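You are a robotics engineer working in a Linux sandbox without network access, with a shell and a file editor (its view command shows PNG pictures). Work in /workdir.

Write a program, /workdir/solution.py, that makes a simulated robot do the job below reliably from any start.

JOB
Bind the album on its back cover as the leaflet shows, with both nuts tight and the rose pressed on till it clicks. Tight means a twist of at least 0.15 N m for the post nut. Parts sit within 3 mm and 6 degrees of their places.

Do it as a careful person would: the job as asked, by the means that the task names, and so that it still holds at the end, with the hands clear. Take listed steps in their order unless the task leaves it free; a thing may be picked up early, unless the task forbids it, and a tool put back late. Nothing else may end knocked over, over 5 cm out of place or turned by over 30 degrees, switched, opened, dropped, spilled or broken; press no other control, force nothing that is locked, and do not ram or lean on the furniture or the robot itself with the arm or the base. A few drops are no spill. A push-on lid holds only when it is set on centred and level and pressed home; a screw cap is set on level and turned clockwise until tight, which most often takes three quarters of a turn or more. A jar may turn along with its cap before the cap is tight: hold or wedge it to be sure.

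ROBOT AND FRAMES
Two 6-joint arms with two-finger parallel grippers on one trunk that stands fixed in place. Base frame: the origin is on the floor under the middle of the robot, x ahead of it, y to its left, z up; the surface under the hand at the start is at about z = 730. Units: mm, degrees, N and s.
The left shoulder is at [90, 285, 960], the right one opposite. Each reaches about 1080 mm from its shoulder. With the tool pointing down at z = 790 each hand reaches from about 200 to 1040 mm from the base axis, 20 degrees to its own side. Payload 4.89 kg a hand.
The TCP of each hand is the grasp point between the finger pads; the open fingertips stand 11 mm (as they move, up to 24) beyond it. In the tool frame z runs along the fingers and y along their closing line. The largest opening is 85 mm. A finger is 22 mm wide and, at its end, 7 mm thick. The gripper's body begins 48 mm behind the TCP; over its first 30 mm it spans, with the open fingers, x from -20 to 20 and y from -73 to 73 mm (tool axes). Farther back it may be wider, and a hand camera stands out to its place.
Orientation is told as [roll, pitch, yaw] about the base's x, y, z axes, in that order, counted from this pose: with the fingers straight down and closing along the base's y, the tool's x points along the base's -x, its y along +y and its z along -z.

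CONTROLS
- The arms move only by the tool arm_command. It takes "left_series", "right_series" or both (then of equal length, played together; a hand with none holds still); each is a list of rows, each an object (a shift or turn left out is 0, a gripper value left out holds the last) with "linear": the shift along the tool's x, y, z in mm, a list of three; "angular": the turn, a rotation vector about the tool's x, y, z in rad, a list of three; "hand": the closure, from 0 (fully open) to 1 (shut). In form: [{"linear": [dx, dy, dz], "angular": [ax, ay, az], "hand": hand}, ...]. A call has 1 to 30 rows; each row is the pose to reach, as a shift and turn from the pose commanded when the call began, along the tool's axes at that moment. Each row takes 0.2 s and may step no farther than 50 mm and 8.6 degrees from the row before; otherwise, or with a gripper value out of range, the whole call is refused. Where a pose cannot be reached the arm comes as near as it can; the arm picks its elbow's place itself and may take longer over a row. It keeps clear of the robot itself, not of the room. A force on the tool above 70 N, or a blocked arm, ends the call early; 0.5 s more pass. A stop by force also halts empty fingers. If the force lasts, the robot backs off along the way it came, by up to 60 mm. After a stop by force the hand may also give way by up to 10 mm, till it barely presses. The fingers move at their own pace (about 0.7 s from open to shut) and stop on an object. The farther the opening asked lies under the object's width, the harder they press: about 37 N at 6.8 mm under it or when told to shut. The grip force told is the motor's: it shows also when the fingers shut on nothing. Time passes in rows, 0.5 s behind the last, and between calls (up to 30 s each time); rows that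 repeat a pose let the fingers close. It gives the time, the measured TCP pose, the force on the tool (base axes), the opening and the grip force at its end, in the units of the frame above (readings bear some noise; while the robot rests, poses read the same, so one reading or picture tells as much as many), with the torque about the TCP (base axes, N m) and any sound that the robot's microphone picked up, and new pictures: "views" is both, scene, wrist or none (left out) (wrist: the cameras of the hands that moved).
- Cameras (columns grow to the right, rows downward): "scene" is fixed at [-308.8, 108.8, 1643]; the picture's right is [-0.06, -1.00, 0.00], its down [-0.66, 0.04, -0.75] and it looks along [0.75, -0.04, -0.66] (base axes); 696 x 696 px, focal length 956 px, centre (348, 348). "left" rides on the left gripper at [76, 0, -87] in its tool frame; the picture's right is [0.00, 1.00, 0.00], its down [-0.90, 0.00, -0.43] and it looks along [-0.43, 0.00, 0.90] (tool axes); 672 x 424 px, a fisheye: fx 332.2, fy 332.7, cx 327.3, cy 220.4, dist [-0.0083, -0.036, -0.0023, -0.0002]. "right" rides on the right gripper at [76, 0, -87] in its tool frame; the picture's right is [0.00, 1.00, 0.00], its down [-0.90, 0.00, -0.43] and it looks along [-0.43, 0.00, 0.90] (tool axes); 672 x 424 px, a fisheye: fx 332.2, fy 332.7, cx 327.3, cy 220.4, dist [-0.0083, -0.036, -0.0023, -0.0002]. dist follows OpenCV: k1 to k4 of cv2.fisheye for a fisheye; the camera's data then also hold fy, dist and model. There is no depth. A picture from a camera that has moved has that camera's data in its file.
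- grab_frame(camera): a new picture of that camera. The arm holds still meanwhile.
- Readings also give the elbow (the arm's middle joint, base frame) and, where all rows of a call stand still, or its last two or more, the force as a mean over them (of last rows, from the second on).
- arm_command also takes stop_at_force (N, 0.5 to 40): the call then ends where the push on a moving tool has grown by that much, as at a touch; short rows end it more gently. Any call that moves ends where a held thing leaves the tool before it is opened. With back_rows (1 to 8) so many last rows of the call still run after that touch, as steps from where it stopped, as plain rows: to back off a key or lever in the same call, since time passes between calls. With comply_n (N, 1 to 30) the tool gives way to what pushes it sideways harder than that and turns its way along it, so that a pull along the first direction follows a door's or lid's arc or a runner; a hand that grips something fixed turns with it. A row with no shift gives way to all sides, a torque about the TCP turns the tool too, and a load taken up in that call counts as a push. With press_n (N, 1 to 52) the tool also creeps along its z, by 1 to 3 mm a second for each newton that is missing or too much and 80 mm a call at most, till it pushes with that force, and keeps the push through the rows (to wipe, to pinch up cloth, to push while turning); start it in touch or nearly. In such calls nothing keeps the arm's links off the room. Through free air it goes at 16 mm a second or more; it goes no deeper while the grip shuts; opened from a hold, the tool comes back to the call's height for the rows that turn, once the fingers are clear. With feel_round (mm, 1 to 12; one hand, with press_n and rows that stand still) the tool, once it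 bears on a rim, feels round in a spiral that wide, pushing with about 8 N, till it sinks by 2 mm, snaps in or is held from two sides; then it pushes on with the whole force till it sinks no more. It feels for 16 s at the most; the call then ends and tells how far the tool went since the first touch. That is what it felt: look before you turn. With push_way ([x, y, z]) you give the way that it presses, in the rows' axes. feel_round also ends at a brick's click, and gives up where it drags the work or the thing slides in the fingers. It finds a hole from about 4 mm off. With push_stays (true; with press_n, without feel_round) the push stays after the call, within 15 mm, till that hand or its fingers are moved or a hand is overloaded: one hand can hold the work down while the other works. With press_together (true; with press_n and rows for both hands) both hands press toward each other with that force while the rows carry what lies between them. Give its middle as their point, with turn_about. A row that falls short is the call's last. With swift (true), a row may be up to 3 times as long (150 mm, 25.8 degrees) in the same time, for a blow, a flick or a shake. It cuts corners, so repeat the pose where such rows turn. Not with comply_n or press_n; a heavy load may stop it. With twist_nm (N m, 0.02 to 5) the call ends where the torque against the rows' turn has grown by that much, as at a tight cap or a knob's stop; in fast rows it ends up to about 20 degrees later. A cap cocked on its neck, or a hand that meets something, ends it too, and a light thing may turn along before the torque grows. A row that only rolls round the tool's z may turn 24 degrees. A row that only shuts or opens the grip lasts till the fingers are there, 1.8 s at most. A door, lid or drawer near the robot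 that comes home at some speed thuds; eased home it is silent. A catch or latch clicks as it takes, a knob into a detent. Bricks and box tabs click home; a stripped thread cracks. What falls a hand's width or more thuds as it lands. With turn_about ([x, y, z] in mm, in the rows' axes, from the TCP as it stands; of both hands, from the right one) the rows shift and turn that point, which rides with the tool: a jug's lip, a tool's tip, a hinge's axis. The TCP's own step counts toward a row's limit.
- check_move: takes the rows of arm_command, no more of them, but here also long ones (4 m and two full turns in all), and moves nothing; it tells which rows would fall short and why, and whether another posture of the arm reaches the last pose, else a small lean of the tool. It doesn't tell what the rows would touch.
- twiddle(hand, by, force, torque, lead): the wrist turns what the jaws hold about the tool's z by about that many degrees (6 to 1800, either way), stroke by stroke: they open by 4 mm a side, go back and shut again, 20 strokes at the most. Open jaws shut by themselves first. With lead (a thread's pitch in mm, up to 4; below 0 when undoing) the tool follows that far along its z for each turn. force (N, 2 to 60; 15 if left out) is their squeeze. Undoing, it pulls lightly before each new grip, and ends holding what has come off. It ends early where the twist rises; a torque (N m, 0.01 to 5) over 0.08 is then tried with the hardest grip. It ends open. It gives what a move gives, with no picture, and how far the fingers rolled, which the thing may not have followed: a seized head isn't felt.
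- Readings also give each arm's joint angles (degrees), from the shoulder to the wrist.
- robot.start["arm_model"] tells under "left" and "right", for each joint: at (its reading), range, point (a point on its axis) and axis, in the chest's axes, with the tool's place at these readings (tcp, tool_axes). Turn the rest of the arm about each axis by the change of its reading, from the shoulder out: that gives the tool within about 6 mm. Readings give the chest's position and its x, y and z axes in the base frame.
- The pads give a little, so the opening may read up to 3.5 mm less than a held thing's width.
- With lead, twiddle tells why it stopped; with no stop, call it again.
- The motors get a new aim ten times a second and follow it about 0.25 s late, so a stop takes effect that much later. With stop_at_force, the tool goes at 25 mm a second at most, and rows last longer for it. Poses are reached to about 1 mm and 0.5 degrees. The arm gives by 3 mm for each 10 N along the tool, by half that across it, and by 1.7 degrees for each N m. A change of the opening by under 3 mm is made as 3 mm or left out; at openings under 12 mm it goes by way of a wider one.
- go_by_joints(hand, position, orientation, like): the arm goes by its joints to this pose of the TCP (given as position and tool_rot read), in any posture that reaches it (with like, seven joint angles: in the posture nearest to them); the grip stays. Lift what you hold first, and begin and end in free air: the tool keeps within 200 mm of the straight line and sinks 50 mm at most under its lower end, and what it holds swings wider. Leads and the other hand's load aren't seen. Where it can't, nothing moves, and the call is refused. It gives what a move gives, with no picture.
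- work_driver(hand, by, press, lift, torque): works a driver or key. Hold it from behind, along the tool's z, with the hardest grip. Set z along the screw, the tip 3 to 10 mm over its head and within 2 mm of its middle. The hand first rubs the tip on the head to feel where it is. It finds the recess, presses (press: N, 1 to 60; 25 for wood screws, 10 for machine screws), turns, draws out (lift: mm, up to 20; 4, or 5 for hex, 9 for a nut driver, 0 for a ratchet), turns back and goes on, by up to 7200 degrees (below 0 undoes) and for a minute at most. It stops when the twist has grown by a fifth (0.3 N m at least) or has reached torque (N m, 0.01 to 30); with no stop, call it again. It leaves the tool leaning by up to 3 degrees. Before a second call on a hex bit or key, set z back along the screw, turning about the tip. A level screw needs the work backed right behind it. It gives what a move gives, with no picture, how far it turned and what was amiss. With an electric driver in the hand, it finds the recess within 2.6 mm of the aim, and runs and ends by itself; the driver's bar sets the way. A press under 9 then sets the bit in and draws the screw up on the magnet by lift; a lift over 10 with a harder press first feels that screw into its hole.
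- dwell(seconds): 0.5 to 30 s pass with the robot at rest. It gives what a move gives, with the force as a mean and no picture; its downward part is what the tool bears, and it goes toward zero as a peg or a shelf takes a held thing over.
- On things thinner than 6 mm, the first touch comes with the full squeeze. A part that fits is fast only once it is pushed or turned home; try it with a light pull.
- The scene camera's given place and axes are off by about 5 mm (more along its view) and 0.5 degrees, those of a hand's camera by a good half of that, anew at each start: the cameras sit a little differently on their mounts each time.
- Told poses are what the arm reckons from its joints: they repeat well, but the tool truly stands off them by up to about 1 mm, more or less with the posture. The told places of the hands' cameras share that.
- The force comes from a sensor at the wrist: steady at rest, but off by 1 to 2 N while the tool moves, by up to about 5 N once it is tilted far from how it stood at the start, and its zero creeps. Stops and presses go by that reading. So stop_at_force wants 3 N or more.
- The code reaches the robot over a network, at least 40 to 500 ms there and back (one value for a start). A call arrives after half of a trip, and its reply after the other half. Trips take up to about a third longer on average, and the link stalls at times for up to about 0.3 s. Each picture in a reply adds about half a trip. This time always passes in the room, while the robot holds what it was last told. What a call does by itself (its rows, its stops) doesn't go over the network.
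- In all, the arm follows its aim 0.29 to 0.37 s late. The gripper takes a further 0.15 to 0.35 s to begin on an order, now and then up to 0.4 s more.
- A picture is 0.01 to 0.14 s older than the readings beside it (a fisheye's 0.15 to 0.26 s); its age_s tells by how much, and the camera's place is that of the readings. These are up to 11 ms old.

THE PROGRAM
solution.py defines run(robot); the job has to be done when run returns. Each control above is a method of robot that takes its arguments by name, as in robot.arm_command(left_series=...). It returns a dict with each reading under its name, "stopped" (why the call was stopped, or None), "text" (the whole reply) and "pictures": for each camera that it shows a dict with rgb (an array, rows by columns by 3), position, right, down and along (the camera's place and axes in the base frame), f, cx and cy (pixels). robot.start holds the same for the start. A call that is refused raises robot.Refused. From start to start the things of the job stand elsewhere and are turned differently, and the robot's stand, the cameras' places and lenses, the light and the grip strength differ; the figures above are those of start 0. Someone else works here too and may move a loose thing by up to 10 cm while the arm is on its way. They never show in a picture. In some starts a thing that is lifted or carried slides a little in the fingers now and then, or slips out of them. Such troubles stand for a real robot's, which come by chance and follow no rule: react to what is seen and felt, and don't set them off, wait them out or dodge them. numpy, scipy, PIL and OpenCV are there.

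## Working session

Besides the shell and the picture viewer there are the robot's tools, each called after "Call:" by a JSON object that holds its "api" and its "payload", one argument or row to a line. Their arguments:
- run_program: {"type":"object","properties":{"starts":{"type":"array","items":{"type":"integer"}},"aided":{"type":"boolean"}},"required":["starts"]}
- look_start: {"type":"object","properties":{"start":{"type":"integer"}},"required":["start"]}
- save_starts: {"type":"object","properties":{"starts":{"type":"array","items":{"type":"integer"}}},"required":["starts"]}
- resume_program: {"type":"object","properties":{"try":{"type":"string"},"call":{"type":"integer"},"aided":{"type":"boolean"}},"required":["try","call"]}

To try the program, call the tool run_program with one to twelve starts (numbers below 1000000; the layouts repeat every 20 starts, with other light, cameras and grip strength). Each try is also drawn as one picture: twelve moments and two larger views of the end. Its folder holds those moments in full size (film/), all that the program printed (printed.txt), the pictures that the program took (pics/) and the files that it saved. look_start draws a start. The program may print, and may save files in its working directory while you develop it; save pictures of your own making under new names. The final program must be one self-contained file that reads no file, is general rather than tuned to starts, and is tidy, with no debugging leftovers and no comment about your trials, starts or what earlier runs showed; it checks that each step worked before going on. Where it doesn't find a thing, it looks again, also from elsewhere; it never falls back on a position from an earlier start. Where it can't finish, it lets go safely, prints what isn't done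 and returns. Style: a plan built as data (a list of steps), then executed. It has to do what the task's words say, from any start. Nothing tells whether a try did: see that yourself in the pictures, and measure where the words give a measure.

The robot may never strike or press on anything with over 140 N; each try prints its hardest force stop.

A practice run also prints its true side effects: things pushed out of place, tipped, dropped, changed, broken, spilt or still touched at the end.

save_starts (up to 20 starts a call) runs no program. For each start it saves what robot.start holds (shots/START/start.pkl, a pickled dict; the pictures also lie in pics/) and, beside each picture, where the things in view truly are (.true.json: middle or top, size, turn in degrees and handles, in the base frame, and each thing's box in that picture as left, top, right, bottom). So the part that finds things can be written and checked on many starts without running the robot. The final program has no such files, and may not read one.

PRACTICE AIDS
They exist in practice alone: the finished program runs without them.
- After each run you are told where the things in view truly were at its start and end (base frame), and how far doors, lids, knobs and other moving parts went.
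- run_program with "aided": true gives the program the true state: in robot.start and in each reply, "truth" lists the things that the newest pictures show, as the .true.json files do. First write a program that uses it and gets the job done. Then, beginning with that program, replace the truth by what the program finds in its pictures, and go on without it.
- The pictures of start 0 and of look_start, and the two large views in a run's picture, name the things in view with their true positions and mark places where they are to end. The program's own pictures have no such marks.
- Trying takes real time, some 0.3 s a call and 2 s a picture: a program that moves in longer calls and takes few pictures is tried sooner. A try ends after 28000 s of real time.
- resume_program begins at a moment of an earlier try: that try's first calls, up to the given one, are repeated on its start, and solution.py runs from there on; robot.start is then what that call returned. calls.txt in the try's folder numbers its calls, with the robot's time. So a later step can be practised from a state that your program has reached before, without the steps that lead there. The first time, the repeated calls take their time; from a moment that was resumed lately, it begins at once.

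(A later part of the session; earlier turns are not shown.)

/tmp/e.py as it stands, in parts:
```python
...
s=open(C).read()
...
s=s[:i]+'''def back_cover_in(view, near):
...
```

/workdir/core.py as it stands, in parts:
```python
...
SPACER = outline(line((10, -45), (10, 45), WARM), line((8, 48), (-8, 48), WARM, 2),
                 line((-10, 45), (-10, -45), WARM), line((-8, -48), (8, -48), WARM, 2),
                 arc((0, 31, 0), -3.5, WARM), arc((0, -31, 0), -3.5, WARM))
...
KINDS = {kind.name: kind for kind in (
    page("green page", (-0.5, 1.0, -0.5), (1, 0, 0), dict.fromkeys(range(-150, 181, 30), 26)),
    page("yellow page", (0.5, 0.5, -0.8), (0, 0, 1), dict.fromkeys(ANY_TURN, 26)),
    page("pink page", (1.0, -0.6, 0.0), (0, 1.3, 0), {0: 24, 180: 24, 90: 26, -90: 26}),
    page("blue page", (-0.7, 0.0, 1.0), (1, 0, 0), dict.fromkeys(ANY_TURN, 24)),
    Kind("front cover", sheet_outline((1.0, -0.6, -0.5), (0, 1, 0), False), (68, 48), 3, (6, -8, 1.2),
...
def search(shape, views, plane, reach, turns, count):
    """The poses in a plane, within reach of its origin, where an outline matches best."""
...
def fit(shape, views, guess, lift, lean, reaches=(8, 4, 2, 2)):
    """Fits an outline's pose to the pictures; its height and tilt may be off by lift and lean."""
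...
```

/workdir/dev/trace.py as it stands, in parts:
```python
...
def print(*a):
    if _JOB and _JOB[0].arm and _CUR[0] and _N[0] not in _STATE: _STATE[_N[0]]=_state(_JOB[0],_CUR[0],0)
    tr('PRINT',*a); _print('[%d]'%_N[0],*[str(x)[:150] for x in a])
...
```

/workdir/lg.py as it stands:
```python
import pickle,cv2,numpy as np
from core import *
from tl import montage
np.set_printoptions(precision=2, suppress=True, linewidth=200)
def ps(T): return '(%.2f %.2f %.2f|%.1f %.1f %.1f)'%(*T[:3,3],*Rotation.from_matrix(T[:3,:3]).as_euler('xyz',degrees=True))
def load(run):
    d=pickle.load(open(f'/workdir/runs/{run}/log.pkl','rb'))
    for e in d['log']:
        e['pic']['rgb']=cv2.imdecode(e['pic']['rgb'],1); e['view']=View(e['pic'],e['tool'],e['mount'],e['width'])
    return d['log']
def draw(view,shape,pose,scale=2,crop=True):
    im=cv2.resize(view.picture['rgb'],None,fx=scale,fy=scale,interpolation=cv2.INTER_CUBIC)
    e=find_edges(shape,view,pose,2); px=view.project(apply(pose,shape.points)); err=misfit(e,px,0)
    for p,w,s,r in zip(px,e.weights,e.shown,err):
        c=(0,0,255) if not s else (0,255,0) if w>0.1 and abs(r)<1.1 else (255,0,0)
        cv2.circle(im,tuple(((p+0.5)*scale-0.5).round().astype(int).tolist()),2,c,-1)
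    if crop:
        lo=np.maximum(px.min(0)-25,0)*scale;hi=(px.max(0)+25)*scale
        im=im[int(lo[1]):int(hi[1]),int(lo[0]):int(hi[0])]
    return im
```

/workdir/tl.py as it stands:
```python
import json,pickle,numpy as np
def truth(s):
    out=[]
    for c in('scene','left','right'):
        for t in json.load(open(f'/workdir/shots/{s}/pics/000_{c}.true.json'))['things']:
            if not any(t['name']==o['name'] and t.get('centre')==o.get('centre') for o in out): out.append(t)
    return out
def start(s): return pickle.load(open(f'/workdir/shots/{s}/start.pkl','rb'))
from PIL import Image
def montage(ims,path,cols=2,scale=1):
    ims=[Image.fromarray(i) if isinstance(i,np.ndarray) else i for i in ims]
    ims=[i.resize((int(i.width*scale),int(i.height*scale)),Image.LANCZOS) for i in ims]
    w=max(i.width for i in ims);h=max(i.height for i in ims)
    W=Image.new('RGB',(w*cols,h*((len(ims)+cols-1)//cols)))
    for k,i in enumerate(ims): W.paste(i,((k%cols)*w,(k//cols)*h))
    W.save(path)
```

View /workdir/v/a.png

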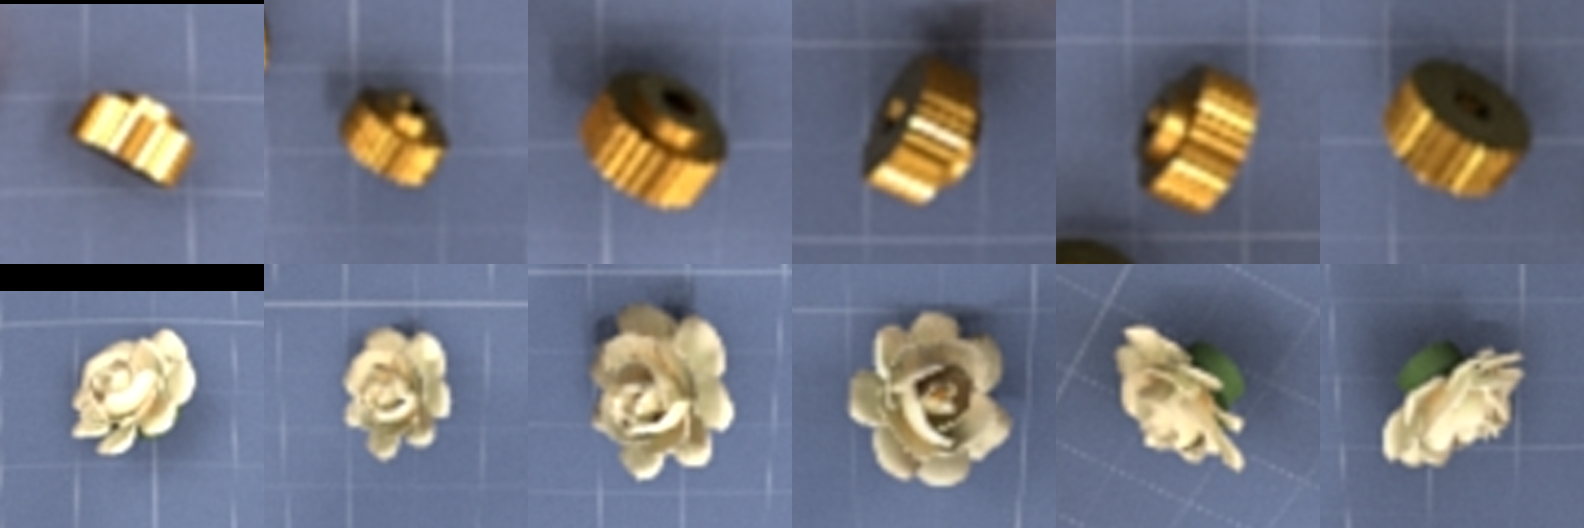

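```bash
cd /workdir && for s in 56 63; do grep -B14 "sticks" runs/015_start$s/trace.txt | grep "hold\|PRINT" | tail -5| cut -c1-170; done; grep -B3 -A1 "fell short" runs/015_start51/trace.txt | cut -c1-200; grep -B2 -A3 "> .*left the tool" runs/015_start51/trace.txt runs/013_start46/trace.txt -h | cut -c1-170; cat > dev/u7.py <<'E'
import glob,re,numpy as np
np.set_printoptions(precision=1,suppress=True,linewidth=200)
import sys
for r in sorted(sum((glob.glob('runs/'+a) for a in sys.argv[1:]),[])):
    L=open(r+'/trace.txt').read().split('\n'); z=[]
    for i,l in enumerate(L):
        if 'DONE put on' in l:
            m=re.search(r'at \(\S+ \S+ (\S+)\|',L[i-1]); z.append(float(m[1]) if m else np.nan)
    exp=1+np.cumsum([2.15,9.15]*4+[3.15])-0.15
    print(r[-2:],np.array(z)-exp[:len(z)])
E
./py dev/u7.py '015*'
```

```text
[193]   hold (-1.23 0.12 -14.16|4.0 -3.6 89.2) s0.70 w 20.0 F [0.5 1.6 0.7] at (-56.80 -0.80 38.40|1.3 -2.5 179.8)
[196]   hold (0.13 0.55 -16.59|2.2 -1.8 88.7) s0.49 w 20.0 F [-0.2  0.7  1.1] at (-57.52 1.19 37.06|-1.8 2.0 179.4)
[199]   hold (-1.93 0.19 -12.55|5.9 -2.4 89.0) s0.38 w 20.0 F [0.  0.8 4.7] at (-56.47 -1.96 39.09|3.7 -0.8 -179.7)
[202]   hold (0.17 -0.10 -16.28|4.8 -2.1 89.7) s0.70 w 20.0 F [-2.2 -2.2  0.3] at (-56.49 1.48 37.55|-1.3 0.5 -179.5)
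[203] PRINT put on the third spacer: the spacer sticks on the posts
[224]   hold (-0.52 0.20 -14.57|2.7 0.7 89.5) s0.73 w 19.9 F [-0.7 -1.2  1.3] at (-57.03 -0.31 38.52|0.1 1.0 -179.9)
[227]   hold (-0.25 0.12 -15.33|2.1 -0.0 89.6) s0.71 w 19.9 F [-0.7 -0.8  1.7] at (-56.86 -0.02 38.47|-0.6 -0.8 -179.7)
[230]   hold (-0.51 0.21 -14.56|2.7 0.5 89.6) s0.69 w 19.9 F [-0.9 -1.2  7. ] at (-56.85 -0.03 37.94|1.1 0.7 179.7)
[233]   hold (-0.43 0.15 -14.48|4.0 0.8 89.5) s0.76 w 19.9 F [-1.9 -0.6  8.6] at (-56.94 0.13 36.91|1.5 0.3 -179.9)
[234] PRINT put on the third spacer: the spacer sticks on the posts
[202] LOOKFOR spacer (-60.57 -4.66 82.48|0.1 0.2 0.6) -> (-90.01 -52.57 3.47|-0.2 -0.3 4.6)
[203] CHOOSE spacer right relay (17.04 0.00 -13.10|24.0 0.0 -90.0)
[205]   follow True (448.50 -389.53 745.14|0.0 0.0 -85.1) s1.00
[206] PRINT put on the fourth spacer: the right hand fell short
[207] PRINT put on the fourth spacer: the right hand fell short
[209] CHOOSE spacer right relay (20.00 0.00 -16.50|0.0 0.0 -90.0)
[31]   follow True (580.81 -206.64 739.01|0.0 0.0 -81.0) s1.00
[33]   follow True (580.87 -206.71 738.96|0.0 0.0 -81.1) s0.99
[36]   > arm_command {} [580.9, -208.7, 827.5] [0.2, 0.5, -0.9] [-0.06, 0.01, 0.0] 0.0 ['stopped in row 5 (right hand): the held thing left the tool; the commanded pose i
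[36] PRINT put on the green page: stopped in row 5 (right hand): the held thing left the tool; the commanded pose is now the measured one
[42] LOOKFOR green page (-272.86 80.03 61.57|-0.2 0.2 8.8) -> (-273.23 79.66 -2.30|-0.1 -0.0 8.9)
[43] CHOOSE green page right direct (-2.00 0.00 -25.20|0.0 0.0 0.0)
--
[192]   follow True (341.25 -324.05 745.60|0.0 0.0 -72.8) s1.00
[196]   hold (0.36 -0.00 -16.52|-0.2 -0.2 -90.0) s0.98 w 19.9 F [-0.4  0.1 -1.2] at (-156.54 -159.83 82.98|-0.3 -0.1 16.9)
[197]   > arm_command {} [496.0, -419.5, 839.5] [-0.8, 0.3, 0.2] [-0.06, -0.13, -0.01] 0.0 ['stopped in row 8 (right hand): the held thing left the tool; the commanded po
[197] PRINT put on the fourth spacer: stopped in row 8 (right hand): the held thing left the tool; the commanded pose is now the measured one
[202] LOOKFOR spacer (-60.57 -4.66 82.48|0.1 0.2 0.6) -> (-90.01 -52.57 3.47|-0.2 -0.3 4.6)
[203] CHOOSE spacer right relay (17.04 0.00 -13.10|24.0 0.0 -90.0)
--
[246]   follow True (286.13 -182.73 746.17|0.0 0.0 -84.2) s1.00
[250]   hold (-0.06 0.07 -14.15|9.8 2.5 -105.1) s0.68 w 21.6 F [-0.2 -0.5 -0.4] at (-347.36 -164.94 85.15|9.6 2.5 6.1)
[252]   > arm_command {} [353.0, -214.1, 807.1] [-0.4, 0.3, 1.1] [-0.01, -0.06, 0.01] 0.0 ['stopped in row 6 (right hand): the held thing left the tool; the commanded pos
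[252] PRINT set on the first nut: stopped in row 6 (right hand): the held thing left the tool; the commanded pose is now the measured one
[258] LOOKFOR nut (-314.51 -100.10 53.08|-0.1 0.1 5.9) -> None
[259] CHOOSE nut right direct (0.00 0.00 -14.50|0.0 0.0 -105.0)
51 [-0.9  1.3 -0.2  0.1 -0.2  0.8 -0.4 -0.9  0.3]
52 [-0.4  0.8 -0.6 -0. ]
53 []
54 [-1.   0.5  0.2 -1.6  1.   0.4 -0.2 -0.6  0. ]
55 [-0.9  0.2 -0.5 -0.6  0.1 -1.3 -0.4 -0.2 -1. ]
56 [-0.6 -0.1  1.2 -0.3 -0.2 -0.2 -0.5  0.3 -0.1]
57 [-0.8 -1.  -0.8 -0.7 -1.1 -0.3 -0.5  0.9  0. ]
58 [-0.3 -1.3 -0.8 -0.9 -0.6 -0.6 -0.7 -0.9  0.4]
59 [-0.4 -0.5 -0.4 -0.8]
61 [-0.5 -0.2 -0.5 -1.  -0.8  1.  -0.1  0.7 -0.6]
63 [-0.8 -0.6 -0.8 -0.9  0.5  1.1 -0.7  1.1 -0. ]
65 [-0.6 -1.  -1.1  0.3 -0.4 -1.3 -0.1  0.1 -0.6]
```

```bash
cd /workdir && for s in 56 63; do sed -n '/DONE put on the pink/,/sticks/p' runs/015_start$s/trace.txt | grep -v "CHOOSE\|lined" | sed "s/arm_command {'stop_at_force'://; s/\['stopped//" | cut -c1-130|head -14; done; cat > dev/u8.py <<'E'
from lg import *
ims=[]
for r,ns in (('015_start56',(184,187,202)),('015_start63',(215,218,233))):
    L=load(r); e={x['n']:k for k,x in enumerate(L)}; print([n for n in e if ns[0]-10<n<ns[-1]])
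    for n in ns:
        x=L[e[n]]; ims.append(draw(x['view'],SPACER,x['tool']@L[e[n]+1]['hold'],2,False)[380:760,340:940])
montage(ims,'v/a.png',3,0.9)
E
./py dev/u8.py
```

```text
[170] DONE put on the pink page t 306.7
[174]   follow True (558.35 21.04 745.16|0.0 0.0 132.0) s1.00
[176]   follow True (558.45 20.93 745.02|0.0 0.0 132.0) s1.00
[180]   hold (0.18 -0.14 -17.00|0.3 -0.6 89.8) s1.00 w 20.0 F [-0.1  1.8 -0.9] at (-149.58 -90.04 81.40|0.5 -0.6 177.1)
[182]   hold (0.14 -0.16 -16.85|0.6 -1.3 89.8) s0.82 w 20.0 F [ 0.3  0.7 -0.4] at (-56.60 0.26 77.26|0.2 -0.4 179.9)
[185]   hold (0.13 -0.15 -16.98|0.5 -0.9 89.8) s0.90 w 20.0 F [0.7 0.9 0.2] at (-57.15 -0.30 61.53|-0.2 0.3 179.9)
[187]   hold (-1.01 0.06 -14.53|2.7 -3.0 89.3) s0.71 w 20.0 F [0.3 1.5 3.6] at (-57.15 -1.12 36.97|2.6 -2.2 179.9)
[189]   >  7} [687.0, 20.1, 791.9] [-0.6, 0.8, -0.8] [-0.09, -0.08, -0.01] 20.0  in row 2 (right hand): touch']
[190]   hold (-0.49 0.13 -15.40|2.6 -1.3 89.5) s0.71 w 20.0 F [-0.7  1.3 -1. ] at (-57.19 0.84 37.71|0.3 1.7 179.9)
[192]   >  7} [687.0, 18.9, 791.7] [0.3, 2.0, 1.2] [-0.31, 0.11, 0.01] 20.0  in row 2 (right hand): touch']
[193]   hold (-1.23 0.12 -14.16|4.0 -3.6 89.2) s0.70 w 20.0 F [0.5 1.6 0.7] at (-56.80 -0.80 38.40|1.3 -2.5 179.8)
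[195]   >  7} [686.3, 19.9, 792.5] [0.0, 1.4, 0.0] [-0.19, 0.02, -0.02] 20.0  in row 2 (right hand): touch']
[196]   hold (0.13 0.55 -16.59|2.2 -1.8 88.7) s0.49 w 20.0 F [-0.2  0.7  1.1] at (-57.52 1.19 37.06|-1.8 2.0 179.4)
[199]   hold (-1.93 0.19 -12.55|5.9 -2.4 89.0) s0.38 w 20.0 F [0.  0.8 4.7] at (-56.47 -1.96 39.09|3.7 -0.8 -179.7)
[184] DONE put on the pink page t 358.0
[188]   follow True (645.21 262.17 738.87|0.0 0.0 45.2) s1.00
[190]   follow True (645.35 262.30 738.99|0.0 0.0 45.3) s1.00
[191]   >  6} [645.4, 262.8, 759.3] [-0.2, -0.3, 1.5] [0.04, -0.02, 0.01] 28.8  in row 5 (right hand): touch']
[194]   hold (0.12 -0.11 -20.89|0.5 0.1 90.1) s0.86 w 19.9 F [-0.8 -0.3 -0.4] at (-308.75 141.97 77.31|0.5 0.1 90.1)
[202]   follow True (617.14 223.56 745.66|0.0 0.0 45.5) s1.00
[204]   follow True (617.03 223.54 746.28|0.0 0.0 45.5) s1.00
[208]   hold (0.64 -0.09 -17.32|0.3 -0.8 90.0) s1.00 w 19.9 F [-0.6 -0.4 -0.4] at (-300.63 94.20 81.88|0.4 -0.4 90.5)
[210]   hold (0.49 -0.10 -16.96|0.9 -0.6 90.1) s0.81 w 19.9 F [-0.5 -0.5 -0.1] at (-57.46 0.69 75.85|0.2 0.5 179.9)
[216]   hold (0.67 -0.08 -17.39|0.3 -0.9 90.0) s0.89 w 19.9 F [-1.1 -0.5  0.4] at (-57.69 -0.21 60.92|-0.3 -0.3 179.9)
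[218]   hold (-0.33 0.12 -14.97|2.1 -0.6 89.8) s0.71 w 19.9 F [-0.3  0.1  2.8] at (-57.11 -1.31 36.53|1.8 0.4 179.7)
[220]   >  7} [723.0, -16.0, 793.3] [0.4, -0.6, 0.3] [0.08, 0.07, 0.0] 19.9  in row 2 (right hand): touch']
[221]   hold (-0.54 0.19 -14.34|2.6 -0.3 89.5) s0.67 w 19.9 F [ 0.  -0.4  0.2] at (-56.94 -0.09 38.75|0.8 0.3 179.7)
[223]   >  7} [722.7, -16.3, 793.4] [-0.8, -1.2, 1.7] [0.07, 0.01, 0.01] 19.9  in row 2 (right hand): touch']
[176, 180, 182, 185, 187, 190, 193, 196, 199]Traceback (most recent call last):
  File "/workdir/dev/u8.py", line 6, in <module>
    x=L[e[n]]; ims.append(draw(x['view'],SPACER,x['tool']@L[e[n]+1]['hold'],2,False)[380:760,340:940])
        ~^^^
KeyError: 184
```

View /workdir/v/a.png

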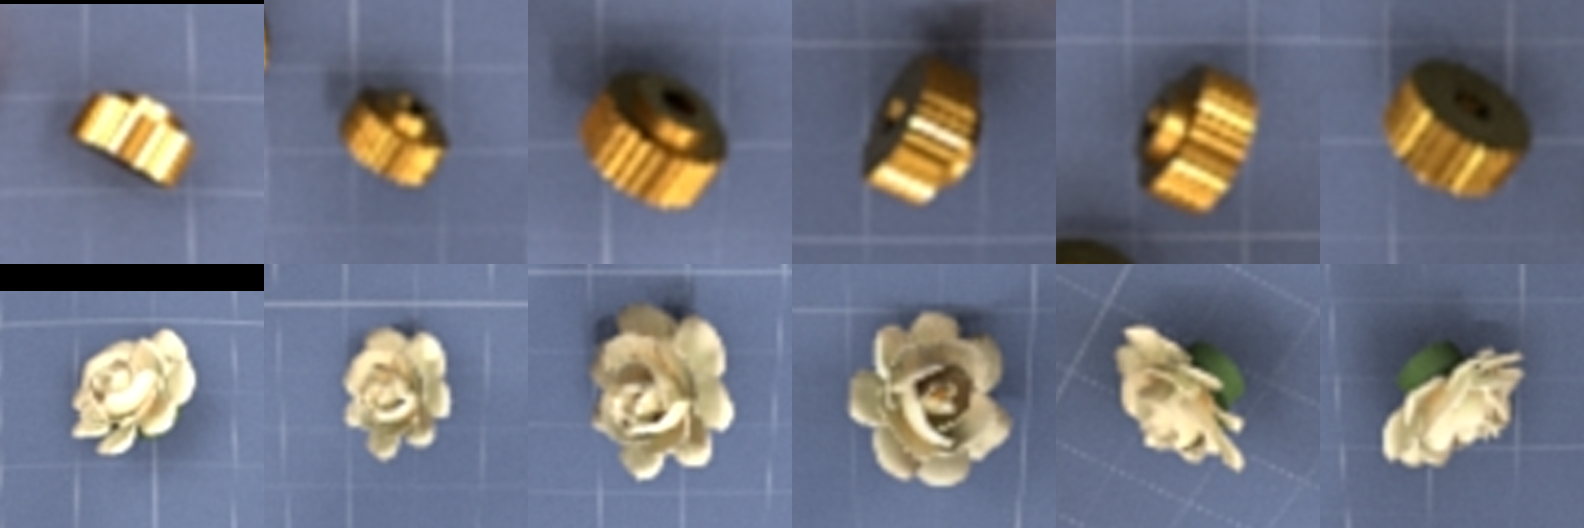

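```bash
cd /workdir && cat > dev/u9.py <<'E'
from lg import *
import glob,re
for r in sorted(glob.glob('runs/01[345]*')):
    prev=None
    for l in open(r+'/trace.txt'):
        m=re.search(r'(CHOOSE.*|hold) \((\S+) (\S+) (\S+)\|(\S+) (\S+) (\S+)\)( s(\S+))?',l)
        if not m: continue
        v=np.array([float(m[k]) for k in range(2,8)])
        if m[1]!='hold': name=m[1]; k=0
        else:
            k+=1
            if float(m[9])>0.8 and (norm((v-prev)[:3])>2 or abs(v-prev)[3:5].max()>4) and k<4: print(r[-2:],l.split()[0],name,k,v-prev,m[9])
        prev=v
for name in('nut','rose'):
  out=[]
  for r in sorted(glob.glob('runs/01[345]*')):
    L=load(r[5:]); z=[]
    for a,b in zip(L,L[1:]):
        if a['held']==name:
            g=a['tool']@b['hold']; s=fit(KINDS[name].outline,[a['view']],g,3,0.3,(3,2,2)); z.append('%.1f/%.1f'%((inv(g)@s.pose)[2,3],s.support))
    if z: print(name,r[-2:],*z)
E
./py dev/u9.py
```

```text
57 [120] CHOOSE spacer right direct 1 [ 0.02  0.07 -3.44  0.3  -0.7   0.  ] 1.00
63 [194] CHOOSE spacer right direct 1 [ 0.12 -0.11 -4.39  0.5   0.1   0.1 ] 0.86
nut 42 0.4/1.0 -0.7/1.0 -0.7/1.0 -0.1/1.0 -0.5/1.0 -0.5/1.0 0.1/1.0
nut 46 -0.2/0.7 -0.4/1.0 -0.4/1.0 -0.6/1.0
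nut 47 -0.2/1.0 -0.1/0.8 -0.5/0.8 1.1/1.0 -0.1/0.9 -0.6/0.9 3.4/1.0
nut 48 -0.2/1.0 -0.4/0.8 -0.9/0.8 1.0/0.8 0.3/1.0 -0.8/0.8 -0.7/0.8 -0.3/0.8
nut 50 -0.0/1.0 -0.1/1.0 -0.5/1.0 0.3/1.0 -0.4/1.0 -0.7/1.0 -0.2/1.0
nut 51 0.0/1.0 0.0/0.8 -0.6/0.8 3.4/0.8 0.1/0.8 0.3/0.9 -2.0/0.7 0.9/1.0
nut 54 0.2/0.6 -0.2/0.9 -0.7/0.8 0.2/1.0 -0.9/0.8 -1.4/0.8 1.1/0.7
nut 55 -0.1/1.0 0.3/1.0 0.1/1.0 -0.6/0.8 0.1/1.0 -0.2/1.0
nut 56 -0.2/1.0 0.1/0.9 -0.3/0.8 0.4/1.0 -0.2/0.8 -0.1/0.8 3.1/0.9
nut 57 2.5/0.9 3.7/1.0 3.9/1.0
nut 58 1.0/1.0 0.1/0.8 -0.5/0.8 3.8/0.7 -0.0/1.0 0.1/0.9 -0.7/0.8
nut 61 0.0/1.0 0.2/1.0 0.2/1.0 0.6/1.0 -0.1/1.0 0.3/1.0 0.3/1.0 4.8/1.0
nut 63 0.7/1.0 -0.1/1.0 0.1/1.0 0.5/1.0 -0.1/1.0 0.0/1.0
rose 42 -0.3/1.0 -0.0/0.9
rose 47 1.1/0.9 1.1/0.9
rose 48 -0.5/0.8 0.5/0.9
rose 50 -0.6/0.9 -0.2/0.9
rose 51 0.2/0.9 -0.0/0.9
rose 54 0.0/0.8 0.3/0.9
rose 55 -0.1/0.8 0.1/1.0
rose 56 -0.0/0.9 0.0/0.9
rose 58 -0.1/0.8 -0.0/0.9
rose 61 -0.7/0.9 -0.2/0.9
rose 63 -0.5/0.9 -0.3/0.9
```

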